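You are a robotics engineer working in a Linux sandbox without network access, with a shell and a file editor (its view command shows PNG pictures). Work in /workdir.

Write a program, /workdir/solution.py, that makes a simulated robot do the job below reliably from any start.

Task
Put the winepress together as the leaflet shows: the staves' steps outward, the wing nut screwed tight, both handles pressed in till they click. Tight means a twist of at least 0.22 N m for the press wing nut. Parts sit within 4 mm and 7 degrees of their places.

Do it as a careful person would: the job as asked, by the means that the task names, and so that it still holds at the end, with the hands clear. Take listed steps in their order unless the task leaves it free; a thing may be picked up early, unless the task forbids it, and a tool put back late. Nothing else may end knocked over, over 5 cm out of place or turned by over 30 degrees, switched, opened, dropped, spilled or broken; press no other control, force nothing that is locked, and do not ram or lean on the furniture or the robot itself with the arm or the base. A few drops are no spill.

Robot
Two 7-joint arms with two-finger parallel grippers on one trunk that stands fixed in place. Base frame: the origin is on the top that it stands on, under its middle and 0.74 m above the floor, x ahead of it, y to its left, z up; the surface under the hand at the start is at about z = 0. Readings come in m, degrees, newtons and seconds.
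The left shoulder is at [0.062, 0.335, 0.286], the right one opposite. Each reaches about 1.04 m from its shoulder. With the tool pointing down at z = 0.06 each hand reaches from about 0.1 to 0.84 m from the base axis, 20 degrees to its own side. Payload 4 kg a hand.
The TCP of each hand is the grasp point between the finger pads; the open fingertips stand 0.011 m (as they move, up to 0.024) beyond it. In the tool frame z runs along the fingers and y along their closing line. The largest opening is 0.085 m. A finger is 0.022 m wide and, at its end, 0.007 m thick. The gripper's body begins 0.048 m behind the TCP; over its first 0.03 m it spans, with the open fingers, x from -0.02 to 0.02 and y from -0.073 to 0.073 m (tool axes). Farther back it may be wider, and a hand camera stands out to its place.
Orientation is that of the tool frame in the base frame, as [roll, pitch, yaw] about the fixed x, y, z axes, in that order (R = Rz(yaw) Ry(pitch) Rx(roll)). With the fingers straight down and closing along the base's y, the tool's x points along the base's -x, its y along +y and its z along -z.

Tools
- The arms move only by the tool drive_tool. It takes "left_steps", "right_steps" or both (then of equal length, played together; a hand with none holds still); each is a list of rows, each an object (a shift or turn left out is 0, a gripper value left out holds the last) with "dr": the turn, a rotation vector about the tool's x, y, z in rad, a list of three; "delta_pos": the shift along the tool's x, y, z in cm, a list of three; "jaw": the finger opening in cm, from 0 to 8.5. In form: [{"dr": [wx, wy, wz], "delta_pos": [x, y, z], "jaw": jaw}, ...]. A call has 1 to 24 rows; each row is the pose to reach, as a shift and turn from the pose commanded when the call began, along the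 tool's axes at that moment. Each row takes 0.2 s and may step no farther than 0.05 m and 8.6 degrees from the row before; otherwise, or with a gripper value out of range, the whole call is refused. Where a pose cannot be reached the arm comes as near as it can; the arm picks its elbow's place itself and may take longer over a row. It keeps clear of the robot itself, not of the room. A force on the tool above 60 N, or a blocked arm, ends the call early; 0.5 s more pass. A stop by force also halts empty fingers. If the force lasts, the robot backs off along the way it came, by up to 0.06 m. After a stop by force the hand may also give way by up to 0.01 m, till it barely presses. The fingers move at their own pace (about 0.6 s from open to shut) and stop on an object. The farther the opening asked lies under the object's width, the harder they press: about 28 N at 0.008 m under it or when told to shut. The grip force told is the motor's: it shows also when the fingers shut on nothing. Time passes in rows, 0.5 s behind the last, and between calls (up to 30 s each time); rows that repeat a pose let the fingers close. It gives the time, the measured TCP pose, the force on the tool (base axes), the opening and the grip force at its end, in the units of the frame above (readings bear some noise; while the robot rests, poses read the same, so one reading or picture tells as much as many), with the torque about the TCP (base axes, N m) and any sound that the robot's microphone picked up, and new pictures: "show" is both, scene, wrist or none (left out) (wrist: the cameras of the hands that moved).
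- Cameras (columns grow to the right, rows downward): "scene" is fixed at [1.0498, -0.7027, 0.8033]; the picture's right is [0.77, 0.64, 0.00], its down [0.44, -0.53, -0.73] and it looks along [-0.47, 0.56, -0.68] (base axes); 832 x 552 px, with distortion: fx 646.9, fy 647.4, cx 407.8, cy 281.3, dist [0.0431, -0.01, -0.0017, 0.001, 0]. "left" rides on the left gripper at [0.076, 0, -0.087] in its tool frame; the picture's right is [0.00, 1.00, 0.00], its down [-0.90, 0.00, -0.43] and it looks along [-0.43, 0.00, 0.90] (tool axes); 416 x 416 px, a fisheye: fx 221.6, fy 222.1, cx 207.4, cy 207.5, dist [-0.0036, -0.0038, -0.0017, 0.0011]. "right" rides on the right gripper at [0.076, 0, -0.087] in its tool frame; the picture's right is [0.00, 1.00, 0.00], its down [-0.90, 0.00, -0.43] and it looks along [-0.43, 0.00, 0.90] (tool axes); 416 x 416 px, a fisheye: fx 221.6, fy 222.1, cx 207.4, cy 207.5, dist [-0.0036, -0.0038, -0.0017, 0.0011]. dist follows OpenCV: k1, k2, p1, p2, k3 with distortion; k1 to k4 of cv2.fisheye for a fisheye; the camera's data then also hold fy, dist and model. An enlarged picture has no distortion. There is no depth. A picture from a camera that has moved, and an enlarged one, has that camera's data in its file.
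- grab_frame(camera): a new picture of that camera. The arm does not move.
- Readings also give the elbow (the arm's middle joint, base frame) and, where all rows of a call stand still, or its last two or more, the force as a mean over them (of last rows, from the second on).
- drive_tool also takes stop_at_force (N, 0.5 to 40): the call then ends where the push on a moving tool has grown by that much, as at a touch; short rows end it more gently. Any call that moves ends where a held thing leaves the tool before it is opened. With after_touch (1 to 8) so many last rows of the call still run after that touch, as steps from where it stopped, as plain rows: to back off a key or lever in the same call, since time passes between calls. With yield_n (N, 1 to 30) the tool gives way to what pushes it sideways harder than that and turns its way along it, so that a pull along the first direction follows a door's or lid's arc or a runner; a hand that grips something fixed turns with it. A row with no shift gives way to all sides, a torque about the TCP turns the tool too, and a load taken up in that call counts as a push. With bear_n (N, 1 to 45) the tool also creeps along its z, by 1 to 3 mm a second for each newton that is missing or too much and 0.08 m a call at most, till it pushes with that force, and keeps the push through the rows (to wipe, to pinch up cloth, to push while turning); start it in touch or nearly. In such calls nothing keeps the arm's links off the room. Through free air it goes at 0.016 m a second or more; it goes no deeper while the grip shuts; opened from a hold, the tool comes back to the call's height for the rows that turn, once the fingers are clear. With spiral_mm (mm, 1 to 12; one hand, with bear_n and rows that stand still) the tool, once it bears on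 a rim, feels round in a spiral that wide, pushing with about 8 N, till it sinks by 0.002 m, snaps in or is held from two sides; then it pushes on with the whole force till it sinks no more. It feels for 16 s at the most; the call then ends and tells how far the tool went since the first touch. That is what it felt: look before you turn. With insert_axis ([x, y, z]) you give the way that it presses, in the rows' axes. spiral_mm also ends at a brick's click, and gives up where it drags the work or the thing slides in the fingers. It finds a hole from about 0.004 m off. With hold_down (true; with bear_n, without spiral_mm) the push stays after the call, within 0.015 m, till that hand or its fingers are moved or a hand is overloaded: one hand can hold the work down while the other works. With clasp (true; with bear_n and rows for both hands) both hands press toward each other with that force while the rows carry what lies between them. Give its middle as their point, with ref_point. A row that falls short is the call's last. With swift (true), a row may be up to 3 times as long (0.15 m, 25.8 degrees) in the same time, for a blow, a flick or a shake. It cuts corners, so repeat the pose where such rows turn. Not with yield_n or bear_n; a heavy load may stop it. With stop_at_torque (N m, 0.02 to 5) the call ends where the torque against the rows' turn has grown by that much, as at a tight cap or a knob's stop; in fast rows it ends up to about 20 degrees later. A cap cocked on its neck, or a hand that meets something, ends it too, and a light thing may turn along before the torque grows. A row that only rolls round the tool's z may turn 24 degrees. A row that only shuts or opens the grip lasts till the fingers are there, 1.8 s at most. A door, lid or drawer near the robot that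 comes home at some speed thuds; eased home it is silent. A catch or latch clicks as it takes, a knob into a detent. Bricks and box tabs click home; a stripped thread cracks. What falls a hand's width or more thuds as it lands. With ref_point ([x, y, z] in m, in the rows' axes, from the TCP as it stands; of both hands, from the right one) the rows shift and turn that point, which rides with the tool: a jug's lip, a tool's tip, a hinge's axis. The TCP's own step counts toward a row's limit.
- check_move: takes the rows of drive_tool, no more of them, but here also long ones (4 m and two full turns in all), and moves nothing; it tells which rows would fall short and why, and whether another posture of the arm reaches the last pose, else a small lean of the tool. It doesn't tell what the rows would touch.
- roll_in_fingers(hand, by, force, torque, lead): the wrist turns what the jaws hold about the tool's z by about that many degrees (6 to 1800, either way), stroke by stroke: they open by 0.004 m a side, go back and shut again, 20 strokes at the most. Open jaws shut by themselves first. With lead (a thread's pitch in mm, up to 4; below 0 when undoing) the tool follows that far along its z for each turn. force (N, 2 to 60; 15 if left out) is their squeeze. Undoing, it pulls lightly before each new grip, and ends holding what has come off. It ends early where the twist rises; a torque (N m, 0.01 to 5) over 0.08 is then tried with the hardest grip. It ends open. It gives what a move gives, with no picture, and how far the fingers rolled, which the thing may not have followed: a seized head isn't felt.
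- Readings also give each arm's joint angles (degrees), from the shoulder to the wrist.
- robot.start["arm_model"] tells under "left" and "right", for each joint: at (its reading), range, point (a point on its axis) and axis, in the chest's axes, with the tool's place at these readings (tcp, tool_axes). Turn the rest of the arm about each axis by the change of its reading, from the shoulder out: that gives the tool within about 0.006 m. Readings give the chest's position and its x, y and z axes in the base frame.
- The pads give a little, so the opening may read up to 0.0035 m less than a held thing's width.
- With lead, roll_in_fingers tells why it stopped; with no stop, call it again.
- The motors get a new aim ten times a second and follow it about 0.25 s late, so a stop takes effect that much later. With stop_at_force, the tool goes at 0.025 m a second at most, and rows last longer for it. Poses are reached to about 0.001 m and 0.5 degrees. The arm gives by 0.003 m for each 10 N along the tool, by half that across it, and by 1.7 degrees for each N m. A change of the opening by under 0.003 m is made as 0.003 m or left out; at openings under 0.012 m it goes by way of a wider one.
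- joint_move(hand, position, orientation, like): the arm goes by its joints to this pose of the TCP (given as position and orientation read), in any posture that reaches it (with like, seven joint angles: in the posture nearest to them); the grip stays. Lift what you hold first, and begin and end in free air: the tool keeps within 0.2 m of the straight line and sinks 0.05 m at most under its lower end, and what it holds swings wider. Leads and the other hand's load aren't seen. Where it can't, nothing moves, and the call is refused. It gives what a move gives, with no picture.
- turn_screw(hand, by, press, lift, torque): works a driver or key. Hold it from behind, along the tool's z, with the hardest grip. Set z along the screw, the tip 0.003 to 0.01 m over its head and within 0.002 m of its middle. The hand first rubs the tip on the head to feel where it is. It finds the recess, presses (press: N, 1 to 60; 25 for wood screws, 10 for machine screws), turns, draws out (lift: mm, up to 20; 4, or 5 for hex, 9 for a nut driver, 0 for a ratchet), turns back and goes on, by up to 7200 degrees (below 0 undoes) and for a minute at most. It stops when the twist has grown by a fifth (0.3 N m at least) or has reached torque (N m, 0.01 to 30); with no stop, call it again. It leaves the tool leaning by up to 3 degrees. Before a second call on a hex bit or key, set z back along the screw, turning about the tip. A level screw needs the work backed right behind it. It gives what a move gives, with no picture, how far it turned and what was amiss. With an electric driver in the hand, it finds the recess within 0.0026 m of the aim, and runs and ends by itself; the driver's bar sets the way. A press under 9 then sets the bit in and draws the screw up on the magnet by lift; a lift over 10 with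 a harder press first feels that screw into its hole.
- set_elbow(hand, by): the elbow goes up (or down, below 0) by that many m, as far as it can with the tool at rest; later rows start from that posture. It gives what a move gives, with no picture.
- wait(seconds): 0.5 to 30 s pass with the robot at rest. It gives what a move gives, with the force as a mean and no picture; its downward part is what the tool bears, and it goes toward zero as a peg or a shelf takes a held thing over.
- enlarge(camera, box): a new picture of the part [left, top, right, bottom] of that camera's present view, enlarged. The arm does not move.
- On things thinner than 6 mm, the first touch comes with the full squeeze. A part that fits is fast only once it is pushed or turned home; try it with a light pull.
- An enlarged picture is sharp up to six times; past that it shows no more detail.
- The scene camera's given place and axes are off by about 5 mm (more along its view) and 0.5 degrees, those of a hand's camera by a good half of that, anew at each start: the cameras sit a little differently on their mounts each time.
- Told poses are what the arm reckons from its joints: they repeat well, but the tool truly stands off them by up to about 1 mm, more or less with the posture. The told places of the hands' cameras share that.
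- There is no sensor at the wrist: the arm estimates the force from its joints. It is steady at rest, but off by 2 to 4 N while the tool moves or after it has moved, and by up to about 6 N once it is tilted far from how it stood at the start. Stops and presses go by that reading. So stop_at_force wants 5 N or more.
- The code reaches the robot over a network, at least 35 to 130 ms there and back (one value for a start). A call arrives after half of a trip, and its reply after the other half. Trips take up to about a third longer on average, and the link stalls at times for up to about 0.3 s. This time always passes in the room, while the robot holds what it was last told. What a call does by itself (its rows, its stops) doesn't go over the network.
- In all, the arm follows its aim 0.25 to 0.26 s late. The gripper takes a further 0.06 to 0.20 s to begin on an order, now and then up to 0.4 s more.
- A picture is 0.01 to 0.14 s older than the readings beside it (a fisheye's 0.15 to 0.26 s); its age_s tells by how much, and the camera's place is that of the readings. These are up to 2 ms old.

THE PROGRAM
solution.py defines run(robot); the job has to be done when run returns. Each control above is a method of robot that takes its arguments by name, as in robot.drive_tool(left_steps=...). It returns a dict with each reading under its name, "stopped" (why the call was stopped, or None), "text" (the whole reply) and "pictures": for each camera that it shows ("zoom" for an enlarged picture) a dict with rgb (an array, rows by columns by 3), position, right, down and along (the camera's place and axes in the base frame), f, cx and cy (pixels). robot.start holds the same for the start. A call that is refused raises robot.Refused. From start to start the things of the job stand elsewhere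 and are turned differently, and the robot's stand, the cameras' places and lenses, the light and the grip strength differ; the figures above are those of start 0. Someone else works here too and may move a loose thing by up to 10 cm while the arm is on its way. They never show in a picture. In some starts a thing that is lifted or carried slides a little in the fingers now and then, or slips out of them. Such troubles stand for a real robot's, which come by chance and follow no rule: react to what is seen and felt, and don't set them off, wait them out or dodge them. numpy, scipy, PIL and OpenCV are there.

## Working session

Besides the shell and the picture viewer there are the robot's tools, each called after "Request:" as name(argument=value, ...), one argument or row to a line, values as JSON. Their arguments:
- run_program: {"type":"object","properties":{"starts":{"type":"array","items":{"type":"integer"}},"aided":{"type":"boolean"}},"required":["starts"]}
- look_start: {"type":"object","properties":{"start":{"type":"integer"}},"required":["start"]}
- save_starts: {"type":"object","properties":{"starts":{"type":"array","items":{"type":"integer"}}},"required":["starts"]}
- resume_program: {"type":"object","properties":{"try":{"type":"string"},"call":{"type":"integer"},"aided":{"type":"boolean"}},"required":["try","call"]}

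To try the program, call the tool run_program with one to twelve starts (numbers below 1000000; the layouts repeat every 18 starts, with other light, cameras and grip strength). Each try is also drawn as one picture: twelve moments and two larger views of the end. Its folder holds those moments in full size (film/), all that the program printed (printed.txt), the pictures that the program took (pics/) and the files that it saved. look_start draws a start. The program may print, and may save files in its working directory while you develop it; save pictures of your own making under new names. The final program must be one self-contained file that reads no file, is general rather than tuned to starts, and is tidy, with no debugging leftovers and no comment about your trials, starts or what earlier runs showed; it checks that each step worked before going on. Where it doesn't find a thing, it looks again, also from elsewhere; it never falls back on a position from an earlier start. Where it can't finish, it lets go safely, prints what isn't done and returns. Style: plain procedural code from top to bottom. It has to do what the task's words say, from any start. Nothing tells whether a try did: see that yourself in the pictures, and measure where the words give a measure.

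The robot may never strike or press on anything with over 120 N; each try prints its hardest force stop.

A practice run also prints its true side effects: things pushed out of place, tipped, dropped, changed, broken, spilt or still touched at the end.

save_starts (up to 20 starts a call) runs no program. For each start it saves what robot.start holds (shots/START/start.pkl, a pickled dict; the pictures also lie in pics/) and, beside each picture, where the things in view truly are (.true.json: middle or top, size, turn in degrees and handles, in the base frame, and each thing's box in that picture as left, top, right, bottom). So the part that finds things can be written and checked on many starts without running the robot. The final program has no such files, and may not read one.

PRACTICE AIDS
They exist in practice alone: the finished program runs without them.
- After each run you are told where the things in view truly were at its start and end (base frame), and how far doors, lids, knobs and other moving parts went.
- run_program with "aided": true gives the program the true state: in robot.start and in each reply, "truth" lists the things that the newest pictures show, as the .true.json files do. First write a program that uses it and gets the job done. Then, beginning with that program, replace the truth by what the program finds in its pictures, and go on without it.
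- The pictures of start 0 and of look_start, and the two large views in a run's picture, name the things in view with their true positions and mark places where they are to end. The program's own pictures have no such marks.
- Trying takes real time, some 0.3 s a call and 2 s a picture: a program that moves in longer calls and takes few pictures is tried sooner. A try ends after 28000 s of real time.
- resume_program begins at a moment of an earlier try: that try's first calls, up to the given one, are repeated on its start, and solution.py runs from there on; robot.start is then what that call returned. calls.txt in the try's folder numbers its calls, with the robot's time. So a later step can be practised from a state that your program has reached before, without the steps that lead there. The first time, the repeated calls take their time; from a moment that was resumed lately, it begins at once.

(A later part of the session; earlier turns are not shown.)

```bash
cd /workdir/dev; cat h_task.py
```

```text
# ---------------------------------------------------------------- taking and setting down

def lower(hand, goal):
    """Feels its way to a pose, slowly at both ends; tells whether it got there without a touch."""
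    poses = between(hand, ARM[hand]['aim'], goal, 2.5 * MM)
    if len(poses) > 10:
        poses = poses[:6] + poses[6:-3:4] + poses[-3:]
    return not drive(hand, poses, stop_at_force=8)['stopped']


def way_out(body):
    """The level shift that brings a part on the table out from under the stand's rim."""
    points = points_of(body) - the_stand()['pose'][:3, 3]
    nearest = min(points * (1, 1, 0) + X * (points[:, 2:] > 0.025), key=np.linalg.norm)
    return unit(nearest) * max(0, 0.095 - np.linalg.norm(nearest))


def take(plan, picky):
    """Grips a part and lifts it; tells whether it is held. With picky, one that has slid down is put back."""
    hand, body, start = plan['hand'], plan['body'], plan['start']
    arm, lay, name = ARM[hand], body['pose'], NAME[body['kind']]
    BOTCHED.append(start)
    travel(hand, shifted(start, 0.025 * upward(start)), plan['jaw'])
    if not lower(hand, start):
        start = shifted(start, upward(start) * (tool(hand) - start)[2, 3])
        if distance(tool(hand)[:3, 3], plan['start'][:3, 3]) > 3 * MM:
            raise Trouble(f'the fingers met something on their way to the {name}')
    set_jaw(hand, 0)
    if abs(opening(hand) - plan['width']) > 4 * MM:
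        set_jaw(hand, max(plan['jaw'], opening(hand) + 8 * MM))
        raise Trouble(f'the fingers missed the {name}')
    BOTCHED.pop()
    arm.update(held=body, grip=inverse(start) @ lay, width=opening(hand))
    EMPTIED.add(body.pop('holder', None))
    out = way_out(body)
    if out.any():
        start, lay = shifted(start, out), shifted(lay, out)
        lower(hand, shifted(start, MM * Z))
    go(hand, shifted(arm['aim'], LIFT * Z), step=0.01)
    pinched = carry(inverse(arm['grip']), 0.018 * Z)
    if not watch(hand, (hand, 'scene')):
        MISTAKEN.append((body['kind'], middle_of(body) - LIFT * Z))
        lower(hand, start)
        let_go(hand, plan['jaw'])
        raise Trouble(f'the fingers hold something other than the {name}')
    sunk = (carry(tool(hand), 0.018 * Z) - carry(body['pose'], pinched))[2]
    if picky and sunk > 5 * MM and not has_turned(lay, body['pose']):
        lower(hand, shifted(start, (sunk - MM) * Z))
        if tool(hand)[2, 3] - start[2, 3] - sunk < 3 * MM:
            let_go(hand, plan['jaw'])
            body['pose'] = lay
            return False
        go(hand, shifted(start, (LIFT + sunk) * Z), step=0.01)
    return True


def shove(body):
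    """Pushes a part that lies on the table close by the stand into the open; tells whether there was a way to."""
    middle = middle_of(body)
    push = middle[2] < 0.04 and distance(middle[:2], the_stand()['pose'][:2, 3]) < 0.14 and best_shove(body)
    if push:
        hand, first, last, shift = push
        travel(hand, shifted(first, 0.025 * Z), 0)
        if lower(hand, first):
            lower(hand, last)
            body['pose'] = shifted(body['pose'], shift + (tool(hand) - last)[:3, 3] * (1, 1, 0))
            LOST[body['kind']] = middle_of(body)
        go(hand, first, shifted(first, 0.04 * Z), step=0.015)
    return bool(push)


def let_go(hand, jaw):
    ARM[hand]['held'] = None
    set_jaw(hand, jaw)
    go(hand, eased(hand, shifted(ARM[hand]['aim'], 0.04 * upward(ARM[hand]['aim']))))


def play_in_fingers(hand, slack):
    """The spread of a held part's pose: it can slide along the pads and swivel between them."""
    axes = tool(hand)[:3, :3]
    lever = ARM[hand]['held']['pose'][:3, 3] - carry(tool(hand), 0.018 * Z)
    spread = np.diag([1.5 * MM * slack, 0.7 * MM, MM * slack, 0.5 * DEG, 3 * DEG * slack, 0.7 * DEG])
    effect = np.block([[axes, np.cross(axes.T, lever).T], [np.zeros((3, 3)), axes]]) @ spread
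    return effect @ effect.T


def slid_poses(hand, views):
    """The likeliest poses that a held part may have come to by sliding and swivelling in the fingers."""
    body, pads = ARM[hand]['held'], tool(hand) @ frame(0.018 * Z)
    twins, found = [body['pose']], []
    if body['kind'] == 'stave' and any(view['camera'] == hand for view in views):
        twins.append(body['pose'] @ upright((-6.2 * MM, 0, 0), np.pi))
    for twin in twins:
        poses = [turned_about(pads[:3, 3], pads[:3, 1] * angle * DEG, twin) for angle in range(-30, 31, 3)]
        found += likeliest(views, body, poses, lattice(15 * MM * pads[:3, 0], 15 * MM * pads[:3, 2]))
    return found


def watch(hand, cameras, target=None):
    """Sees how a held part sits in the fingers and, given a point on the press, where the press stands.

    Tells whether the part could be made out.
    """
    body = ARM[hand]['held']
    around = [] if target is None else [target + 0.045 * way for way in (X, -X, Y, -Y, -Z)]
    views = [look(camera, np.vstack([extent(body)] + around), 15 * MM) for camera in cameras]
    part = refit(views, body, [body['pose']], play_in_fingers(hand, 1), FINE)
    if part['support'] < 0.85:
        moved = refit(views, body, slid_poses(hand, views), play_in_fingers(hand, 2), FINE)
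        if moved['support'] > part['support'] + 0.05 and evidence(moved) > evidence(part):
            part = moved
    if target is not None:
        fit_with_press(views, body, part)
    if part['support'] > 0.55:
        body['pose'] = part['pose']
        ARM[hand]['grip'] = inverse(tool(hand)) @ part['pose']
        TINT.setdefault(body['kind'], tint(views, body))
    return part['support'] > 0.55


def fit_with_press(views, body, part):
    """Fits part, a copy of the body, together with the press, and notes where the press stands."""
    stand = the_stand()
    press = dict(stand, freedom=FLAT * (0.4, 0.4, 30, 1, 1, 0.15))
    fit(views, [part, press], FINE, all_but(body, stand), nudged=True)
    if press['support'] < 0.45:
        raise Trouble('the press is not where it was')
    move_press(upright(press['pose'][:3, 3] * (1, 1, 0), yaw_of(press['pose'])))
    part['pose'] = shifted(part['pose'], -Z * press['pose'][2, 3])


def has_turned(planned, pose):
    return np.linalg.norm(turn_vector(inverse(planned) @ pose)) > 30 * DEG


def set_down(hand, goals):
    """Puts a held part down on a mat, at the easiest of the goals; tells whether it could."""
    arm = ARM[hand]
    for _ in range(3):
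        choice = best_goal(hand, goals, 0.01)
        if not choice:
            break
        planned = choice[0] @ inverse(arm['grip'])
        travel(hand, shifted(planned, 0.03 * Z))
        watch(hand, (hand, 'scene'))
        end = choice[0] @ inverse(arm['grip'])
        if not has_turned(planned, end):
            go(hand, shifted(end, 0.012 * Z))
            lower(hand, shifted(end, -1.5 * MM * Z))
            let_go(hand, choice[1])
            return True
    return False


def put_aside(hand):
    body = ARM[hand]['held']
    if not any(set_down(hand, goals) for goals in layovers(body)):
        raise Trouble(f'there is no room to put the {NAME[body["kind"]]} down')


# ---------------------------------------------------------------- building the press

ORDER = ['stave'] * 10 + ['wide', 'narrow', 'plate', 'block', 'block', 'collar', 'nut', 'handle', 'handle']
# Heights over the table: where a part comes to rest when it is put on, and where it first meets the press.
SEAT = dict(wide=76 * MM, narrow=114 * MM, plate=54.5 * MM, block=99.5 * MM, collar=149.5 * MM, nut=169.8 * MM)
NUT_SEAT = 158.4 * MM
MOUTH = dict(stave=SOCKET_TOP, wide=STAVE_TOP, narrow=STAVE_TOP, handle=NUT_SEAT + 15.8 * MM)
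NUT_PITCH = 1.75 * MM
TIGHT = 0.55


def nut_holes(place):
    return [place @ frame((x * MM, 0, 5.9 * MM)) for x in (-46, 46)]


def free_seats(kind):
    """The poses, in the stand's frame, that are free for a part of this kind."""
    if kind == 'stave':
        places = [spin @ frame((SOCKET_RADIUS, 0, SOCKET_FLOOR)) for spin in spins(360, 36)]
    elif kind == 'handle':
        places = nut_holes(fitted('nut')[0])
    else:
        places = [frame(Z * (SEAT[kind] + 25 * MM * len(fitted(kind))))]
    return [p for p in places if all(distance(p[:3, 3], q[:3, 3]) > 0.015 for q in fitted(kind))]


def seats(kind):
    """The poses that the next part of a kind may take, and how far above them it enters the press."""
    places = [the_stand()['pose'] @ place for place in free_seats(kind)]
    if kind == 'stave':
        shoulder = ARM[hand_for(np.mean([middle_of(b) for b in known('stave')], 0))]['shoulder']
        places = [max(places, key=lambda place: distance(place[:3, 3], shoulder))]
    goals = [upright(p[:3, 3], yaw_of(p)) @ spin for p in places for spin in spins(360, SYMMETRY[kind])]
    return goals, MOUTH.get(kind, SPINDLE_TOP) - goals[0][2, 3]


def claim_seat(body):
    """If a loose part has come to lie in a seat of its own, it stays there."""
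    pose = inverse(the_stand()['pose']) @ body['pose']
    for place in [] if the_stand().get('jammed') else free_seats(body['kind']):
        seat = place if body['kind'] == 'stave' else upright(place[:3, 3], yaw_of(pose))
        if distance(seat[:3, 3], pose[:3, 3]) < 3 * MM and np.linalg.norm(turn_vector(inverse(seat) @ pose)) < 6 * DEG:
            body['seat'] = seat
            raise Trouble(f'the {NAME[body["kind"]]} has dropped into its place')


def cost_from(body, pose, goals, entry):
    """What it would cost to take a body to one of the goals if it lay at this pose."""
    now, body['pose'] = body['pose'], pose
    plan = best_plan([body], goals, entry)
    body['pose'] = now
    return plan['cost'] if plan else np.inf


def choose(bodies):
    """A plan for one of the bodies: straight to its seat or, if that is too awkward, to a layover; or None."""
    seat_poses, entry = seats(bodies[0]['kind'])
    plan = best_plan(bodies, seat_poses, entry + 7 * MM)
    for body in bodies[:2]:
        goals, height, onward = seat_poses, entry + 7 * MM, 0
        for poses in layovers(body) if not plan or plan['cost'] > 4 else ():
            costs = np.array([cost_from(body, pose, goals, height) for pose in poses] + [np.inf])
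            goals = [pose for pose, cost in zip(poses, costs) if cost < costs.min() + 0.7]
            height, onward = 0.01, onward + costs.min() + 0.7
            relay = best_plan([body], goals, height)
            if relay and (not plan or relay['cost'] + onward < plan['cost']):
                plan = dict(relay, layovers=goals, cost=relay['cost'] + onward)
    return plan


def plan_take(kind):
    """Picks the next part of a kind, a stray one first if it is within easy reach, looks at it and plans its grip."""
    if kind in missing():
        search(kind)
        for body in known(kind):
            claim_seat(body)
    studied = [body for body in known(kind) if askew(body)]
    for body in studied:
        study(body)
        claim_seat(body)
    strays = [body for body in known(kind) if 'holder' not in body]
    plan = choose(strays) if strays else None
    if (not plan or plan['crowding'] > 1 or BOTCHED) and any(shove(body) for body in strays):
        BOTCHED.clear()
        raise Trouble(f'the {NAME[kind]} lay too close to the stand')
    if len(strays) < len(known(kind)) and (not plan or plan['cost'] > 15):
        plan = choose([body for body in known(kind) if 'holder' in body]) or plan
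    if plan and not any(plan['body'] is body for body in studied):
        hand, body = plan['hand'], plan['body']
        travel(hand, lookout(hand, body, yaw_and_lean(hand, plan['start'])[0]), plan['jaw'])
        place, seen = middle_of(body), sight(hand, body)
        if 'holder' in body and not MISTAKEN and (not seen or distance(place, middle_of(body)) > 4 * MM):
            MISTAKEN.append((kind, place))
            survey()
            raise Trouble('the rack may have moved')
        if not seen:
            study(body)
        plan = choose([body])
    if not plan:
        for body in strays:
            MISTAKEN.append((kind, middle_of(body)))
            forget(body)
        raise Trouble(f'no grip was found for the {NAME[kind]}')
    return plan


def fetch(kind):
    """Gets a part into a hand, gripped so that it can go to its seat; gives the hand."""
    for hand in HANDS:
        if ARM[hand]['held']:
            return hand
    for attempt in range(6):
        plan = plan_take(kind)
        if not take(plan, attempt < 2):
            continue
        if 'layovers' not in plan:
            return plan['hand']
        if not set_down(plan['hand'], plan['layovers']):
            put_aside(plan['hand'])
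    raise Trouble(f'the {NAME[kind]} could not be gripped the right way')


def push_in(hand, end, slack):
    """Lowers the held part to the tool pose end, feeling round if it catches twice; tells whether it got there."""
    arm = ARM[hand]
    lower(hand, shifted(end, -2 * MM * Z))
    if tool(hand)[2, 3] - end[2, 3] > slack:
        lower(hand, shifted(end, -2 * MM * Z))
    if tool(hand)[2, 3] - end[2, 3] > slack:
        drive(hand, [arm['aim']] * 2, bear_n=8, spiral_mm=4, insert_axis=(-arm['aim'][2, :3]).tolist())
        if tool(hand)[2, 3] - end[2, 3] > 2 * MM:
            lower(hand, shifted(arm['aim'], Z * (end[2, 3] - 2 * MM - arm['aim'][2, 3])))
    return tool(hand)[2, 3] - end[2, 3] < slack


def insert(hand):
    """Puts the held part into its seat and lets it go; from then on it rides with the press."""
    arm, stand = ARM[hand], the_stand()
    kind = arm['held']['kind']
    goals, entry = seats(kind)
    choice = best_goal(hand, goals, entry + 7 * MM)
    if not choice:
        put_aside(hand)
        raise Trouble(f'the {NAME[kind]} sat awry in the fingers')
    seat, jaw = inverse(stand['pose']) @ choice[0], choice[1]

    def above(height):
        pose = shifted(stand['pose'] @ seat @ inverse(arm['grip']), Z * (entry + height))
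        if strain(hand, pose) > 1 or has_turned(planned, pose):
            raise Trouble(f'the {NAME[kind]} has turned in the fingers')
        return pose

    planned, mouth = choice[0] @ inverse(arm['grip']), choice[0][:3, 3] + Z * entry
    make_room(hand, above(7 * MM))
    cross(hand, above(7 * MM))
    watch(hand, ('scene', other(hand)), mouth)
    for attempt in range(3):
        plumb(hand, above(7 * MM))
        if not watch(hand, CAMERAS if attempt or kind in HOOPS + ('handle',) else (hand, 'scene'), mouth):
            raise Trouble(f'the {NAME[kind]} cannot be made out in the fingers')
        arrive(hand, above(3.5 * MM))
        if push_in(hand, release_pose(stand['pose'] @ seat, arm['grip']), min(5 * MM, entry / 2)):
            arm['held']['seat'] = seat
            return let_go(hand, jaw)
    raise Trouble(f'the {NAME[kind]} would not go in')


def seen_seated(body, cameras, heights):
    """Whether these cameras show a part in its seat, a stave with its steps outward; heights (mm) are first guesses."""
    stand = the_stand()
    body['pose'] = stand['pose'] @ body['seat']
    views = [look(camera, extent(body), 20 * MM) for camera in cameras]
    flips = spins(360, 180 if body['kind'] == 'stave' else 360)
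    poses = [shifted(body['pose'], Z * height * MM) @ flip for height in heights for flip in flips]
    part = refit(views, body, poses, LOOSE * (0.4, 0.4, 0.7, 0.3, 0.3, 0.2), FINE)
    fit_with_press(views, body, part)
    body['pose'] = part['pose']
    miss = inverse(stand['pose'] @ body['seat']) @ part['pose']
    near = np.linalg.norm(miss[:3, 3]) < (5.5 if body['kind'] == 'handle' else 3.3) * MM
    return near and tilt_of(miss) < 5 * DEG and miss[0, 0] > 0 and part['support'] > 0.55


def check_seat(body):
    """Makes sure by sight that a part sits in its seat; if it does not, it counts as loose again."""
    hand = min(HANDS, key=lambda h: distance(tool(h)[:3, 3], middle_of(body)))
    if not seen_seated(body, (hand, 'scene'), [0]):
        review_press()
        if not seen_seated(body, CAMERAS, range(0, 41, 4)):
            del body['seat']
            raise Trouble(f'the {NAME[body["kind"]]} is not seated')


def twist(hand):
    return READ[hand + '_torque'][2]


def turn_nut(hand, angle, step, **options):
    """Turns the gripped nut clockwise by rows of step; tells whether the torque stopped it."""
    start = ARM[hand]['aim']
    turns = np.arange(step, angle + DEG / 2, step)
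    poses = [start @ frame(Z * a * NUT_PITCH / (2 * np.pi), turn(Z * a)) for a in turns]
    return bool(drive(hand, poses, **options)['stopped'])


def tighten(hand, angle):
    """Turns the nut slowly, through about the angle at most; tells whether it got tight."""
    end = yaw_and_lean(hand, tool(hand))[0] - angle
    while yaw_and_lean(hand, tool(hand))[0] > end:
        if turn_nut(hand, 20 * DEG, DEG, stop_at_torque=0.35) or twist(hand) > 0.35:
            for _ in range(7):
                drive(hand, [ARM[hand]['aim'] @ frame(rotation=turn(Z * 0.8 * DEG))] * 3)
                if twist(hand) > TIGHT and act('wait', seconds=0.5) and twist(hand) > TIGHT:
                    return True
    return False


def see_nut(views, nut):
    """Sees how far the nut has turned and sunk; a handle that sits in it goes along."""
    freedom = np.array([MM, MM, MM, 0.01, 0.01, 0.2])
    part = refit(views, nut, [nut['pose']], freedom)
    if part['support'] < 0.8:
        part = refit(views, nut, [nut['pose'] @ spin for spin in spins(180, 12)], freedom)
    fit_with_press(views, nut, part)
    if part['support'] < 0.5:
        raise Trouble('the wing nut is not to be seen')
    nut['pose'] = upright(part['pose'][:3, 3], yaw_of(part['pose']))
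    holes = nut_holes(inverse(the_stand()['pose']) @ nut['pose'])
    for handle in known('handle'):
        if 'seat' in handle:
            handle['seat'] = min(holes, key=lambda hole: distance(hole[:3, 3], handle['seat'][:3, 3]))
            handle['pose'] = the_stand()['pose'] @ handle['seat']


def screw_nut(nut):
    """Runs the nut down by half turns, gripping its hub between the wings, and tightens it."""
    hand = min(HANDS, key=lambda h: strain(h, pointing(nut['pose'][:3, 3] + 0.05 * Z, 0)) + 0.1 * (h != 'left'))
    stopped = False
    for _ in range(26):
        hub = nut['pose'][:3, 3] + 26.5 * MM * Z
        ahead = bearing(hand, pointing(hub, 0))
        wings = 60 * DEG + wrap(yaw_of(nut['pose']) - ahead - 60 * DEG, np.pi)
        start = pointing(hub, ahead + wings)
        travel(hand, shifted(start, 0.012 * Z), 44 * MM)
        if not lower(hand, start):
            raise Trouble('the fingers came down on the wing nut')
        set_jaw(hand, 0)
        if abs(opening(hand) - 32 * MM) > 2.5 * MM:
            set_jaw(hand, opening(hand) + 10 * MM)
            raise Trouble('the fingers missed the hub of the wing nut')
        angle = min(180 * DEG, wings + 90 * DEG)
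        if stopped or nut['pose'][2, 3] < NUT_SEAT + 1.5 * MM:
            tight, stopped = tighten(hand, angle - 10 * DEG), False
        else:
            tight, stopped = False, turn_nut(hand, angle, 10 * DEG, stop_at_torque=0.6)
        nut['pose'] = shifted(tool(hand), -26.5 * MM * Z) @ frame(rotation=DOWN) @ upright((0, 0, 0), 24 * DEG * tight)
        set_jaw(hand, 44 * MM)
        go(hand, shifted(ARM[hand]['aim'], 0.03 * Z))
        see_nut([look(hand, extent(nut)), look('scene', extent(the_stand()))], nut)
        if tight and nut['pose'][2, 3] < NUT_SEAT + 1.5 * MM:
            return
    raise Trouble('the wing nut did not get tight')


def press_handle(handle):
    """Presses a handle home with the shut fingers, harder step by step till it clicks."""
    top = carry(handle['pose'], 51.5 * MM * Z)
    hand = min(HANDS, key=lambda h: distance(ARM[h]['shoulder'], top) + 0.1 * (ARM[h]['aim'][2, 3] > 0.4))
    pose = eased(hand, pointing(top + 0.05 * Z, bearing(hand, pointing(top, 0))))
    pose = frame(top + 5 * MM * Z, pose[:3, :3]) @ frame(-Z * fingertip(0))
    travel(hand, shifted(pose, 0.015 * Z), 0)
    arrive(hand, pose)
    idle = force(hand)[2]
    for depth in np.arange(3, 60, 2.5) * MM:
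        clicked = 'snap' in HEARD
        reply = drive(hand, [shifted(pose, -Z * depth)] * 3)
        if clicked or reply['stopped'] or force(hand)[2] - idle > 50 or tool(hand)[2, 3] < pose[2, 3] - 0.011:
            break
    go(hand, shifted(pose, 0.015 * Z), step=0.015)
    if 'snap' not in HEARD:
        raise Trouble('the handle did not click')


def press_model(lean=0.0):
    """The stand with the fitted parts on it, the staves leaning inward by an angle."""
    model = MODEL['stand']
    for kind, place in FITTED:
        model = joined(model, MODEL[kind], place @ frame(rotation=turn(-Y * lean * (kind == 'stave'))))
    return model


def make_fast(body):
    """From now on a part counts as a piece of the press."""
    stand = the_stand()
    forget(body)
    FITTED.append((body['kind'], inverse(stand['pose']) @ body['pose']))
    stand['model'] = press_model()


def unfasten(count):
    """The parts that were fitted after the first count are merely seated again; gives them."""
    stand = the_stand()
    parts = [dict(new_body(kind, stand['pose'] @ place), seat=place, checked=True, pressed=True)
             for kind, place in FITTED[count:]]
    WORLD.extend(parts)
    del FITTED[count:]
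    stand['model'] = press_model()
    return parts


def review_press():
    """Steps back and looks at the press; a nut that has turned since it was tightened is to be tightened again."""
    withdraw()
    views, stand = find_press(), the_stand()
    if ORDER[len(FITTED)] in HOOPS + ('plate',):
        straight, leaning = (support(views, dict(stand, model=press_model(lean)))[0] for lean in (0, 2.3 * DEG))
        stand['jammed'] = leaning > straight + 0.05
    parts = unfasten(ORDER.index('nut'))
    for nut in known('nut'):
        if nut.get('checked'):
            see_nut(views, nut)
            if parts and abs(wrap(yaw_of(nut['pose']) - yaw_of(stand['pose'] @ nut['seat']), np.pi)) > 1.5 * DEG:
                raise Trouble('the wing nut has turned since it was tightened')
    for part in parts:
        part['pose'] = stand['pose'] @ part['seat']
        make_fast(part)


def free_staves():
    """Takes the hoops off again if one was knocked off its steps and jams the staves inward."""
    stand = the_stand()
    while stand.get('jammed'):
        kind = ORDER[len(FITTED)]
        WORLD[:] = [new_body(kind, body['pose']) if 'seat' in body else body for body in WORLD]
        put_aside(fetch(kind))
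        if kind == 'wide':
            stand['jammed'] = False
        else:
            unfasten(len(FITTED) - 1)


def add_part(kind):
    """Brings the next part to its place on the press and makes it fast."""
    if not any('seat' in body for body in known(kind)):
        hand = fetch(kind)
        HEARD.clear()
        insert(hand)
    body = next(body for body in known(kind) if 'seat' in body)
    if not body.get('checked'):
        check_seat(body)
        body['checked'] = True
    if kind == 'nut':
        screw_nut(body)
    if kind == 'handle':
        if not body.get('pressed') and 'snap' not in HEARD:
            press_handle(body)
        review_press()
    make_fast(body)


def build(count):
    """Adds parts till so many are fitted; after a mishap it steps back, looks at the press again and tries anew."""
    MISTAKEN.clear()
    BOTCHED.clear()
    for attempt in range(15):
        try:
            if attempt:
                review_press()
            for hand in HANDS:
                if ARM[hand]['held'] and (attempt % 3 == 2 or ARM[hand]['held']['kind'] != ORDER[len(FITTED)]):
                    put_aside(hand)
            if attempt % 4 == 3 and not any(ARM[hand]['held'] or 'seat' in body for hand in HANDS for body in WORLD):
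                survey()
            free_staves()
            while len(FITTED) < count:
                add_part(ORDER[len(FITTED)])
            return
        except Trouble as trouble:
            print(f'Trying again: {trouble}.')
    raise Trouble(f'the {NAME[ORDER[len(FITTED)]]} could not be fitted')


def run(robot):
    connect(robot)
    try:
        rise()
        calibrate()
        survey()
        for count in range(1, len(ORDER) + 1):
            build(count)
    except (Trouble, Lost) as trouble:
        left = [NAME[kind] for kind in ORDER[len(FITTED):]]
        print(f'Stopped: {trouble}. Not done: {", ".join(left)}.')
    for hand in HANDS:
        try:
            if ARM[hand]['held']:
                put_aside(hand)
            go_home(hand)
        except Trouble as trouble:
            print(f'The {hand} hand could not be cleared: {trouble}.')
```

```bash
cd /workdir/dev; cat g_plan.py; cat x_dev.py y_log.py
```

```text
# ---------------------------------------------------------------- planning grips and ways

# Where a part can be pinched: the point between the pads, the heading of the closing line in degrees,
# the width there, how far the fingertips reach beyond the point (mm), and a cost for poorer pinches.
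PINCHES = dict(stave=[((-3.1, 0, 86), 0, 10.75, 6, 0), ((-3.1, 0, 86), 90, 24, 10, 1.4),
                      ((-1.65, 0, 62), 0, 13.7, 8, 2), ((-1.65, 0, 62), 90, 24, 8, 2),
                      ((0, 0, 16), 0, 17, 8, 2.5), ((0, 0, 16), 90, 24, 8, 2.5)],
               wide=[((79, 0, 7), 90, 13.4, 5.5, 0)], narrow=[((76.5, 0, 7), 90, 13.8, 5.5, 0)],
               plate=[((0, 0, 41), 0, 30, 5, 0)], block=[((0, 0, 18), 0, 43.5, 6, 0)],
               collar=[((0, 0, 4.5), 0, 38, 3, 0)], nut=[((0, 0, 10), 90, 32, 7, 0)],
               handle=[((0, 0, 38), 90, 21.5, 9, 0), ((0, 0, 47), 90, 20, 9, 0.5), ((0, 0, 28), 90, 20, 9, 0.5),
                       ((0, 0, 10), 90, 17.8, 7, 1)])
SYMMETRY = dict(stave=360, wide=180, narrow=180, plate=30, block=90, collar=30, nut=180, handle=30)
# A thin part slips away unless the fingertips come right down beside it.
SHALLOW_COST = dict(collar=12)
MOST_LEAN = 58 * DEG
LIFT = 32 * MM


def lean_of(pose):
    return angle_between(pose[:3, 2], -Z)


def upward(pose):
    """The way nearest to straight up that runs along the pads."""
    return unit(Z - pose[2, 1] * pose[:3, 1])


def erect(body):
    return tilt_of(body['pose']) < 30 * DEG


def obstacles(hand, *spared):
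    """The solids that this hand has to keep clear of, apart from the table and the mats."""
    solids = placed(hand_boxes(opening(other(hand))), aside(other(hand)))
    for body in all_but(ARM[hand]['held'], *spared):
        solids += raised_solids(body)
    return solids


def grasps(body):
    """The ways to take a part as it lies: the tool's pose, the part's width there, and a cost."""
    kind, pose = body['kind'], body['pose']
    if kind == 'handle' and not erect(body):
        side = unit(np.cross(Z, pose[:3, 2]))
        pose = frame(pose[:3, 3], np.column_stack([np.cross(side, pose[:3, 2]), side, pose[:3, 2]]))
    slants = np.arange(-24, 25, 12) if erect(body) else np.arange(-120, 121, 7.5)
    flips = spins(360, 180 if SYMMETRY[kind] > 90 or not erect(body) else 360)
    for point, closing, width, beyond, cost in PINCHES[kind]:
        corners = skin(hand_boxes(width * MM) + hand_boxes((width + 12) * MM)[:4], 1.0)
        for spin in spins(360, SYMMETRY[kind]):
            pinch = pose @ spin @ upright(np.multiply(point, MM), (closing - 90) * DEG)
            for slant in slants * DEG:
                depth = (beyond - 11 * abs(np.sin(slant)) * erect(body)) * MM - fingertip(width * MM)
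                start = pinch @ frame(rotation=turn(Y * slant) @ DOWN) @ frame(Z * depth)
                for flip in flips if lean_of(start) < MOST_LEAN else ():
                    least = max(0, 1.3 * MM - headroom(carry(start @ flip, corners), 2 * MM))
                    for rise in np.arange(least, 9 * MM, 9 * MM if erect(body) else 4 * MM):
                        shallow = rise / 0.012
                        if erect(body):
                            shallow = (shallow + abs(slant)) * SHALLOW_COST.get(kind, 1)
                        yield shifted(start, Z * rise) @ flip, width * MM, cost + shallow


def awkward(hand, pose):
    """The cost of a pose for the arm: its strain, the tool's lean and the last joint's turn."""
    load = strain(hand, pose)
    if load > 0.9 or lean_of(pose) > MOST_LEAN:
        return np.inf
    yaw = wrap(yaw_and_lean(hand, pose)[0] - bearing(hand, pose))
    return 1.5 * load ** 2 + 1.1 * lean_of(pose) + 0.05 * yaw ** 2


def arm_room(hand, pose, solids):
    """How far the arm's two long links stay from the solids with the tool at a pose."""
    elbow, ends = posed_elbow(hand, pose), (ARM[hand]['shoulder'], wrist_of(pose))
    return gap(np.vstack([np.linspace(elbow, end, 16) for end in ends]), solids, 0.1) - 0.06


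def crowding(hand, pose, width, solids):
    """The cost of the hand's nearness to things at a pose, and the opening to use there."""
    closed = gap(carry(pose, hand_points(width)), solids, min(6 * MM, arm_room(hand, pose, solids)))
    choices = []
    for spare, cost in ((12 * MM, 0), (6 * MM, 0.2)):
        cloud = carry(pose, hand_points(width + spare))
        room = gap(cloud + 0.02 * upward(pose), solids, gap(cloud, solids, closed))
        cost += np.interp(room / MM, (-7, -3, -0.7, 0, 2.5, 6), (20, 9, 5, 0.8, 0.3, 0), left=np.inf)
        choices.append((cost, width + spare))
    return min(choices)


def sheltered(points):
    """Whether any of the points lies under the leaflet's sloping sheet."""
    for leaflet in known('leaflet'):
        x, y, z = carry(inverse(leaflet['pose']), points).T
        if np.any((np.abs(y) < 0.225) & (x > -0.17) & (z < -1.65 * x)):
            return True
    return False


def way_round(hand, pose, points, solids):
    """The nearest pose out from under the leaflet that a level move reaches freely; or None."""
    if not sheltered(carry(pose, points)):
        return pose
    for length in np.arange(0.015, 0.2, 0.015):
        for angle in np.arange(0, 360, 30) * DEG:
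            way = [shifted(pose, step * level(angle)) for step in np.arange(length, -MM, -0.015)]
            if not sheltered(carry(way[0], points)) and all(
                    strain(hand, p) < 1 and gap(carry(p, points), solids, arm_room(hand, p, solids)) > 0 for p in way):
                return way[0]
    return None


def release_pose(goal, grip):
    """Where the tool lets go: at the goal, or as much higher as the spindle keeps the palm."""
    pose = goal @ inverse(grip)
    if distance(pose[:2, 3], the_stand()['pose'][:2, 3]) < 25 * MM:
        return shifted(pose, Z * max(0, SPINDLE_TOP - 44 * MM - pose[2, 3]))
    return pose


def ways_to(hand, grip, goals, entry):
    """The goals that a hand can serve with this grip, each with the cost for the arm."""
    for goal in goals:
        end = goal @ inverse(grip)
        if lean_of(end) < MOST_LEAN:
            yield awkward(hand, shifted(end, Z * entry)) + 0.5 * lean_of(end), goal


def hindrance(take, solids):
    """The cost of a grip's way round the leaflet; infinite without a free way down, or if the part meets the palm."""
    lifted, points = shifted(take['start'], LIFT * Z), hand_points(take['jaw'])
    gate = way_round(take['hand'], lifted, points, solids)
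    if gate is None or gap(carry(take['grip'], take['body']['model']['points']), hand_boxes(take['width'])[10:]) < 0:
        return np.inf
    if any(gap(carry(gate, points) + Z * height, solids, 0.0) < -3 * MM for height in (0.01, 0.04)):
        return np.inf
    return 20 * distance(gate[:3, 3], lifted[:3, 3])


def best_plan(bodies, goals, entry):
    """The easiest way to take one of the bodies to one of the goals, entering from so high above; or None."""
    options = []
    for body in bodies:
        for start, width, cost in grasps(body):
            grip = inverse(start) @ body['pose']
            repeats = [distance(start[:3, 3], p[:3, 3]) < 0.015 and start[:3, 2] @ p[:3, 2] > 0.95 for p in BOTCHED]
            cost += 3 * sum(repeats)
            for hand in HANDS:
                first = cost + awkward(hand, start) + (0.4 + 5 * abs(start[1, 3])) * (hand != hand_for(start[:3, 3]))
                if first < np.inf:
                    now = ARM[hand]['aim']
                    first += 0.1 * angle_between(now[:3, 0], start[:3, 0]) + 0.5 * distance(now[:3, 3], start[:3, 3])
                    take = dict(hand=hand, body=body, start=start, width=width, grip=grip)
                    options += [(first + last, take, goal) for last, goal in ways_to(hand, grip, goals, entry)]
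    best, least, around = None, np.inf, {}
    for cost, take, goal in sorted(options, key=lambda option: option[0])[:4000]:
        if cost >= least:
            break
        key = take['hand'], id(take['body'])
        if key not in around:
            around[key] = obstacles(take['hand'], take['body'])
        if 'jaw' not in take:
            take['crowding'], take['jaw'] = crowding(take['hand'], take['start'], take['width'], around[key])
            if take['crowding'] < np.inf:
                take['crowding'] += hindrance(take, around[key])
        if cost + take['crowding'] < least:
            end = release_pose(goal, take['grip'])
            cost += take['crowding'] + crowding(take['hand'], end, take['width'], around[key])[0]
            if cost < least:
                best, least = dict(take, goal=goal, cost=cost), cost
    return best


def best_goal(hand, goals, entry):
    """The easiest goal for the part that a hand holds, and the opening that lets it go there; or None."""
    grip, solids = ARM[hand]['grip'], obstacles(hand)
    best, least = None, np.inf
    for cost, goal in sorted(ways_to(hand, grip, goals, entry), key=lambda way: way[0]):
        if cost < least:
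            tight, jaw = crowding(hand, release_pose(goal, grip), ARM[hand]['width'], solids)
            if cost + tight < least:
                best, least = (goal, jaw), cost + tight
    return best


def free_slides(body):
    """The level shifts that take a part farther from the stand without its meeting anything or leaving the table."""
    points, outward = points_of(body), (middle_of(body) - the_stand()['pose'][:3, 3]) * (1, 1, 0)
    solids = [solid for rival in all_but(body) for solid in raised_solids(rival)]
    brink = max(points_of(thing)[:, 0].max() for thing in known('stand', 'mat', 'rack') + [body])
    axis = body['pose'][:3, 0 if erect(body) else 2]
    for angle in np.arange(0, 360, 90 if body['kind'] in ('stave', 'handle', 'nut') else 30) * DEG:
        for length in (0.035, 0.05, 0.065, 0.08):
            shift = length * level(heading(axis) + angle)
            if (gap(points + shift, solids) < -2 * MM or (points + shift)[:, 0].max() > brink
                    or headroom(points + shift, 0.0) < min(0, headroom(points, 0.0)) - 3 * MM):
                break
            gain = np.linalg.norm(outward + shift) - np.linalg.norm(outward)
            if gain > 4 * MM:
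                yield shift, gain


def best_shove(body):
    """The best push with the shut fingers that gets a part away from the stand: hand, tool poses, shift; or None."""
    middle, cloud, options = middle_of(body), hand_points(0.0), []
    sideways = np.cross(Z, unit((middle - the_stand()['pose'][:3, 3]) * (1, 1, 0)))
    for shift, gain in free_slides(body):
        way = unit(shift)
        rear = (middle + way * ((points_of(body) - middle) @ way).min()) * (1, 1, 0)
        for lean in np.arange(0, 50, 12) * DEG:
            for yaw in heading(way) + np.arange(0, 360, 45) * DEG:
                pose = pointing(rear, yaw, lean * sideways) @ frame(-Z * fingertip(0))
                tips = carry(pose, cloud)
                tips = tips[tips[:, 2] < tips[:, 2].min() + 0.02]
                pose = shifted(pose, -way * ((tips - rear) @ way).max())
                ends = [shifted(pose, -8 * MM * way), shifted(pose, shift)]
                rise = 3 * MM - min(headroom(carry(end, cloud), 2 * MM) for end in ends)
                ends = [shifted(end, Z * rise) for end in ends]
                if tips[:, 2].min() + rise < points_of(body)[:, 2].max() - 4 * MM:
                    options += [(max(awkward(hand, end) for end in ends) - 80 * gain, hand, ends, shift)
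                                for hand in HANDS]
    solids = {hand: obstacles(hand, body) for hand in HANDS}
    for cost, hand, (first, last), shift in sorted(options, key=lambda option: option[0]):
        way = between(hand, first, last, 0.015) + [shifted(first, Z * height) for height in (0, 0.02, 0.05, 0.08)]
        if cost < np.inf and all(gap(carry(pose, cloud), solids[hand], arm_room(hand, pose, solids[hand])) > 1.5 * MM
                                 and not sheltered(carry(pose, cloud)) for pose in way):
            return hand, first, last, shift
    return None


def free_spots(body, rest):
    """On each mat, the two poses like rest that leave most room round a part."""
    solids = [solid for rival in all_but(body) for solid in raised_solids(rival)]
    points = carry(rest, body['model']['points'][::2])
    points = np.vstack([points[::3], points * (1, 1, 0) + 5 * MM * Z])
    found = []
    for mat in known('mat', 'rack'):
        x, y = mat['model']['solids'][0]['reach'][:2] - np.abs(points[:, :2]).max(0) - 0.02
        spots = carry(mat['pose'], [(s, t, MAT_TOP) for s in np.linspace(-x, x, 11) for t in np.linspace(-y, y, 11)])
        room = np.array([gap(spot + points, solids, 0.05) for spot in spots])
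        for _ in range(2):
            best = np.argmax(room - 0.1 * np.linalg.norm(spots - middle_of(body), axis=1) - (room < 4 * MM))
            found += [shifted(rest, spots[best])] * int(room[best] >= 4 * MM)
            room[np.linalg.norm(spots - spots[best], axis=1) < 0.06] = -1
    return found


def layovers(body):
    """Lists of poses in which a part may be set down to take it anew: standing, and lying most nearly as it is."""
    kind = body['kind']
    rests = [frame()] * (kind != 'handle')
    lying = [(84, 0)] if kind == 'handle' else [rest[:2] for rest in FALLEN.get(kind, []) if not erect(body)]
    if lying:
        rests.append(max((resting(kind, *rest) for rest in lying), key=lambda rest: rest[2, :3] @ body['pose'][2, :3]))
    return [[pose for spin in spins(360, 40) for pose in free_spots(body, spin @ rest)] for rest in rests]


def lookout(hand, body, yaw):
    """A tool pose from which the hand's camera sees the whole of a part, in front of the fingers."""
    points = points_of(body) - middle_of(body)
    place = middle_of(body) + (points @ level(yaw)).min() * level(yaw) + (points[:, 2].max() + 0.06) * Z
    pose, solids = eased(hand, pointing(place, yaw)), obstacles(hand)
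    while pose[2, 3] < 0.35 and not is_clear(hand, pose, hand_points(0.04), solids):
        pose = raised(hand, pose, pose[2, 3] + 0.015)
    return pose


def vantages(hand, body):
    """Tool poses from which the hand's camera has a free view of a part: three well apart, and one side-on."""
    middle, solids = middle_of(body), obstacles(hand, body)
    ahead = bearing(hand, pointing(middle, 0))
    close = [lookout(hand, body, ahead + side * DEG) for side in (-70, 0, 70)]
    slanted = [eased(hand, aiming(hand, middle, ahead + side * DEG, tilt * DEG, 0.28))
               for tilt in (0, 20, -20, -45, -65, 32) for side in range(-120, 121, 30)]
    poses = close + [p for p in slanted if strain(hand, p) < 0.8 and is_clear(hand, p, hand_points(0.04), solids)]
    shares = [hidden(points_of(body), eye_of(hand, pose)[:3, 3], solids).mean() for pose in poses]
    poses = [pose for pose, share in zip(poses, shares) if share < max(0.35, min(shares) + 0.08)]
    sights, chosen = np.array([unit(eye_of(hand, pose)[:3, 3] - middle) for pose in poses]), []
    for k, sight_line in enumerate(sights):
        if len(chosen) < 3 and np.all(sights[chosen] @ sight_line < np.cos(15 * DEG)):
            chosen.append(k)
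    side_on = np.abs(sights @ body['pose'][:3, 1]).argmax()
    return [poses[k] for k in sorted({*chosen, side_on})]


def raised(hand, pose, height):
    return eased(hand, shifted(pose, Z * (height - pose[2, 3])))


def column(hand, pose, height):
    """Poses straight above or below a pose, as far as a height."""
    count = int(np.ceil(abs(height - pose[2, 3]) / 0.04))
    return [raised(hand, pose, z) for z in np.linspace(pose[2, 3], height, count + 1)[1:]]


def make_room(hand, goal):
    """Sends the other hand home or, if this hand is or will be near there, farther aside."""
    rival = other(hand)
    way = [ARM[hand]['aim']] + between(hand, ARM[hand]['aim'], goal)
    places = np.vstack([carry(pose, [(0, 0, 0), (0.04, 0, -0.1), (0, 0, -0.31)]) for pose in way])
    near = (places[:, 1] * np.sign(ARM[rival]['shoulder'][1])).max() > 0.16
    berth = aside(rival) if near else home(rival)
    if distance(tool(rival)[:3, 3], berth[:3, 3]) > 0.02:
        cross(rival, berth)
        plumb(rival, berth)


def is_clear(hand, pose, points, solids):
    cloud = carry(pose, points)
    return (cloud[:, 2].min() > 0.02 and gap(cloud, solids, 0.013) > 0.012 and arm_room(hand, pose, solids) > 0
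            and not sheltered(cloud))


def cross(hand, goal, jaw=None):
    """Crosses over to the goal's place, high enough to clear everything; a held part is kept low while it can be."""
    arm, solids = ARM[hand], obstacles(hand)
    points, height, foresight = hand_points(max(opening(hand), jaw or 0)), arm['aim'][2, 3], 0.1
    if arm['held']:
        points = np.vstack([points, carry(arm['grip'], arm['held']['model']['points'][::2])])
    else:
        height, foresight = max(height, goal[2, 3]), np.inf
    gate = way_round(hand, arm['aim'], points, solids)
    if gate is not None:
        go(hand, gate, step=0.01)
    way = [arm['aim']] + between(hand, arm['aim'], goal, 0.02)
    while len(way) > 1:
        free = sum(distance(pose[:2, 3], way[0][:2, 3]) < foresight for pose in way)
        while height < 0.45 and not all(is_clear(hand, raised(hand, p, height), points, solids) for p in way[:free]):
            height += 0.015
        while free < len(way) and is_clear(hand, raised(hand, way[free], height), points, solids):
            free += 1
        go(hand, *column(hand, arm['aim'], height))
        go(hand, raised(hand, way[free - 1], height), jaw=jaw)
        lift_elbow(hand)
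        way = way[free - 1:]
    if arm['held']:
        arrive(hand, raised(hand, goal, height))


def plumb(hand, goal):
    """Goes straight up or down to a pose."""
    go(hand, *column(hand, goal, ARM[hand]['aim'][2, 3])[-2::-1], goal)


def travel(hand, goal, jaw=None):
    """Comes down on a pose from above or, if that lies under the leaflet, from the side."""
    gate = way_round(hand, goal, hand_points(jaw or opening(hand)), obstacles(hand))
    if gate is None:
        raise Trouble('the leaflet is in the way')
    make_room(hand, gate)
    cross(hand, gate, jaw)
    plumb(hand, gate)
    if gate is not goal:
        go(hand, goal, step=0.01)


def go_home(hand):
    if distance(tool(hand)[:3, 3], home(hand)[:3, 3]) > 0.005:
        travel(hand, home(hand))


def withdraw():
    for hand in sorted(HANDS, key=lambda h: tool(h)[2, 3]):
        ARM[hand]['aim'] = tool(hand)
        go_home(hand)


import pickle,time
np.set_printoptions(precision=2,suppress=True,linewidth=170)
SHOT=[0]
def draw(v,bodies,others=(),k=1.5):
    im=cv2.resize(np.clip(v['image'],0,255).astype('u1')[...,::-1],None,fx=k,fy=k,interpolation=cv2.INTER_CUBIC)
    for b in bodies:
        e=seen_edges(v,b,list(bodies)+list(others))
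        if len(e)<4: continue
        uv=project(v,carry(b['pose'],e[:,:3])); _,_,miss,clear,sc=match_edges(v,b['pose'],e,1.2*MM)
        for p,m,c,s in zip(uv,miss,clear,sc):
            cv2.circle(im,tuple(np.round((p+.5)*k-.5).astype(int)),1,(0,255,255) if c>.25 and abs(m)<max(.8*MM,1/s) else (255,0,255),-1)
    return im
def show(tag,views,bodies,others=()):
    for v in views:
        SHOT[0]+=1; cv2.imwrite(f'd{SHOT[0]:03d}_{tag}.jpg',draw(v,bodies,others))
def P(T): return f'{T[:3,3]*1000} {turn_vector(T)/DEG}'
def save(name): pickle.dump((MOUNT,ARM,WORLD,LENS),open('/workdir/dev/'+name+'.pkl','wb'))
def load(robot,name):
    m,a,w,l=pickle.load(open('/workdir/dev/'+name+'.pkl','rb')); LINK['robot']=robot; READ.update(robot.start)
    MOUNT.update(m); ARM.update(a); WORLD[:]=w; LENS.update(l)
def add(kind,pose,**kw):
    b=dict(make_body(MODEL[kind],pose,FLAT),kind=kind,**kw); WORLD.append(b); return b
def get(kind,k=0): return [b for b in WORLD if b['kind']==kind][k]
import builtins
def print(*a,**k):
    with open('log.txt','a') as f: builtins.print(*a,**k,file=f)
def rep(tag,h,r=None):
    d=tool(h)[:3,3]-ARM[h]['aim'][:3,3]
    print(tag,'t',READ['clock'],tool(h)[:3,3]*1000,'F',force(h),'T',READ[h+'_torque'],'o',opening(h),READ[h+'_grasp_force'],'|',' '.join(l for l in READ['text'].splitlines() if not l.startswith(('left','right','chest','clock','truth')))[:300])


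import sys, traceback, copy
T0=time.time()
def _tag(): return f"[{READ.get('clock',0):.0f}s #{CALLS[0]} {time.time()-T0:.0f}r]"
CALLS=[0]; LASTFIT={}
def _wrap(name,after=None,before=None):
    f=globals()[name]
    def g(*a,**k):
        s=before(*a,**k) if before else None
        try: r=f(*a,**k)
        except Trouble as t:
            if after and name in('sight','study','watch','seen_seated','see_nut'): _shots(name+'_bad')
            raise
        if after: after(r,s,*a,**k)
        return r
    globals()[name]=g
def _act(r,s,control,**k):
    CALLS[0]+=1
    if control in('enlarge','grab_frame'): return
    x=' '.join(l for l in r['text'].splitlines() if not l.startswith(('left','right','chest','clock','truth')))
    if x.strip():
        h='left' if 'left_steps' in k or k.get('hand')=='left' else 'right'
        x=x.replace('the commanded pose is now the measured one','').replace('by the amount asked','')
        print('     ',_tag(),sys._getframe(3).f_code.co_name,h[0],tool(h)[:3,3]*1000,'F',force(h),'Tz',twist(h),'o',opening(h),x[:200])
_wrap('act',_act)
def _fit(r,s,views,bodies,reaches,others=(),**k): LASTFIT.update(views=views,bodies=bodies,others=others)
_wrap('fit',_fit)
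def _shots(tag,bodies=None):
    if LASTFIT: show(f"{len(FITTED)}_{tag}",LASTFIT['views'],bodies or LASTFIT['bodies'],[o for o in LASTFIT['others'] if not bodies or not any(o is b for b in bodies)])
def _sup(): return ' '.join(f"{b['kind']}={b['support']:.2f}/{b['shown']}" for b in LASTFIT['bodies'])
def _d(a,b): return f"{(b[:3,3]-a[:3,3])*1000} {turn_vector(b@inverse(a))/DEG}"
def _b(hand,body,*a): return body['pose'].copy(),the_stand()['pose'].copy()
def _sight(r,s,hand,body): print('  sight',_tag(),r,_d(s[0],body['pose']),'z',round(body['pose'][2,3]*1000,1),'tilt',round(tilt_of(body['pose'])/DEG),f"{merit(LASTFIT['views'],body):.2f}"); _shots('sight',[body])
_wrap('sight',_sight,_b)
def _study(r,s,body): print('  study',_tag(),middle_of(body)*1000,'up',body['pose'][2,:3],'low',round(points_of(body)[:,2].min()*1000,1),f"{merit(LASTFIT['views'],body):.2f}"); _shots('study',[body])
_wrap('study',_study)
def _watch(r,s,hand,cams,target=None):
    b=ARM[hand]['held']; R=tool(hand)[:3,:3].T
    print('  watch',_tag(),R@(b['pose'][:3,3]-s[0][:3,3])*1000,R@turn_vector(b['pose']@inverse(s[0]))/DEG,'st',(the_stand()['pose']-s[1])[:2,3]*1000,round(wrap(yaw_of(the_stand()['pose'])-yaw_of(s[1]))/DEG,1),_sup()); _shots('watch')
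_wrap('watch',_watch,lambda hand,*a:_b(hand,ARM[hand]['held']))
def _seat(r,s,body,*a): print('  seat',_tag(),r,P(inverse(the_stand()['pose']@body['seat'])@body['pose']),'st',(the_stand()['pose']-s[1])[:2,3]*1000,_sup()); _shots('seat')
_wrap('seen_seated',_seat,lambda body,*a:_b(0,body))
def _nut(r,s,views,nut): print('  nut',_tag(),(nut['pose'][:3,3]-the_stand()['pose'][:3,3])*1000,'slip',round(wrap(yaw_of(nut['pose'])-yaw_of(s[0]),np.pi)/DEG,1),'stand',the_stand()['pose'][:2,3]*1000,round(yaw_of(the_stand()['pose'])/DEG,1),_sup())
_wrap('see_nut',_nut,_b)
_wrap('tighten',lambda r,s,hand,a:print('  tighten',r,twist(hand)))
def _take(plan,picky):
    h=plan['hand']; e=plan['goal']@inverse(plan['grip'])
    print('  take',_tag(),h,plan['start'][:3,3]*1000,f"cost {plan['cost']:.1f} crowd {plan['crowding']:.1f} lean {lean_of(plan['start'])/DEG:.0f},{lean_of(e)/DEG:.0f} w {plan['width']*1000:.0f} jaw {plan['jaw']*1000:.0f}",'RELAY'*('layovers' in plan))
_wrap('take',lambda r,s,p,k:r or print('  PUT BACK'),_take)
_wrap('push_in',lambda r,s,hand,end,sl:print('  push',_tag(),r,(tool(hand)-end)[:3,3]*1000,'F',force(hand),'o',opening(hand),'q',np.round(READ[hand+'_joint angles']).astype(int)))
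_wrap('press_handle',lambda r,s,b:print('  pressed',_tag(),HEARD))
def _world(r,s,*a):
    if len(FITTED)+len(EMPTIED)>0: print('world',_tag(),' '.join(f"{b['kind']}({middle_of(b)[0]*1000:.0f},{middle_of(b)[1]*1000:.0f},{middle_of(b)[2]*1000:.0f};{yaw_of(b['pose'])/DEG:.0f},{tilt_of(b['pose'])/DEG:.0f}|{b.get('merit',0):.2f})" for b in known(ORDER[len(FITTED)]) if 'merit' in b),missing()); return
    print('world',_tag(),' '.join(f"{b['kind']}({b['pose'][0,3]*1000:.0f},{b['pose'][1,3]*1000:.0f},{b['pose'][2,3]*1000:.0f};{yaw_of(b['pose'])/DEG:.0f},{tilt_of(b['pose'])/DEG:.0f}|{b.get('merit',b.get('support',0)):.2f})" for b in WORLD if b['kind']!='stave' or 'merit' in b),missing())
for n in('survey','search_tiles'): _wrap(n,_world)
def _look(v,s,camera,*a):
    if sys._getframe(2).f_code.co_name=='calibrate': return
    f=sys._getframe(2); f=f.f_back if f.f_code.co_name=='<listcomp>' else f
    if f.f_code.co_name=='calibrate': return
    W=[{k:x for k,x in b.items() if k not in('views','model')} for b in WORLD]
    A={h:dict(ARM[h],held=None if not ARM[h]['held'] else [b is ARM[h]['held'] for b in WORLD].index(True)) for h in HANDS}
    R={k:x for k,x in READ.items() if k not in('pictures','truth')}; R['TINT']=TINT; R['LOST']=LOST
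    pickle.dump((dict(v,maps=None,scale=None,image=cv2.imencode('.jpg',np.clip(v['image']+.5,0,255).astype('u1'),[1,98,cv2.IMWRITE_JPEG_SAMPLING_FACTOR,cv2.IMWRITE_JPEG_SAMPLING_FACTOR_444])[1]),W,A,R,MOUNT,FITTED),open(f'v{CALLS[0]:04d}_{len(FITTED)}_{f.f_code.co_name}_{camera}.pkl','wb'))
_wrap('look',_look)
def _go(r,s,hand,*g,**k):
    if ARM[hand]['held'] and g and sys._getframe(2).f_code.co_name=='cross': LEGS.append(f"{distance(s[:2,3],tool(hand)[:2,3])*1000:.0f}@{points_of(ARM[hand]['held'])[:,2].min()*1000:.0f}")
LEGS=[]
_wrap('go',_go,lambda hand,*g,**k:tool(hand))
_wrap('cross',lambda r,s,*a:LEGS and print('  legs',*[l for l in LEGS if int(l.split('@')[0])>3]),lambda *a:LEGS.clear())
def _state():
    strip=lambda b:{k:v for k,v in b.items() if k!='views'}
    W=[strip(b) for b in WORLD]; A={h:dict(ARM[h],held=None if not ARM[h]['held'] else W[[b is ARM[h]['held'] for b in WORLD].index(True)]) for h in HANDS}
    pickle.dump((MOUNT,A,W,{c:dict(v,image=np.zeros(v['image'].shape[:2],'u1')) for c,v in LENS.items()},FITTED,(MISTAKEN,EMPTIED,TINT,{c:dict(v,maps=None,scale=None) for c,v in UNTOUCHED.items()}),CALLS[0]),open(f'state{len(FITTED)}.pkl','wb'))
_wrap('review_press',lambda r,s:print('  review',_tag(),'JAMMED'*bool(the_stand().get('jammed'))))
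_wrap('put_aside',lambda r,s,h:print('  aside',_tag()))
def _build(n): print(f'== {len(FITTED)} {ORDER[n-1]}',_tag()); _state()
_wrap('build',None,_build)
_run=run
def run(robot):
    try:
        if RESUME:
            m,a,w,l,f,mi,c=pickle.load(open(RESUME,'rb')); LINK['robot']=robot; READ.update(robot.start)
            MOUNT.update(m); ARM.update(a); WORLD[:]=w; LENS.update(l); FITTED[:]=f; MISTAKEN[:]=mi[0]; EMPTIED.update(mi[1]); TINT.update(mi[2]); UNTOUCHED.update(mi[3]); CALLS[0]=c
            g=globals(); real=g['build']; skip=[len(f)]
            def b2(kind):
                if skip[0]: skip[0]-=1
                else: real(kind)
            for n in('connect','calibrate','survey','swing_to','rise'): g[n]=lambda *a:None
            g['build']=b2
        _run(robot)
        print('END',_tag(),len(FITTED),'stand',P(the_stand()['pose']))
        for k,p in FITTED: print('   ',k,f'r {np.hypot(*p[:2,3])*1000:.1f} z {p[2,3]*1000:.1f} tilt {tilt_of(p)/DEG:.1f} yaw {yaw_of(p)/DEG:.1f}',end=';')
        v=[look(c,extent(the_stand()),.01) for c in CAMERAS]
        cv2.imwrite('final.jpg',np.hstack([cv2.resize(np.clip(x['image'],0,255).astype('u1')[...,::-1],(416,416)) for x in v]))
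    except Exception: print(traceback.format_exc())
RESUME=None
```

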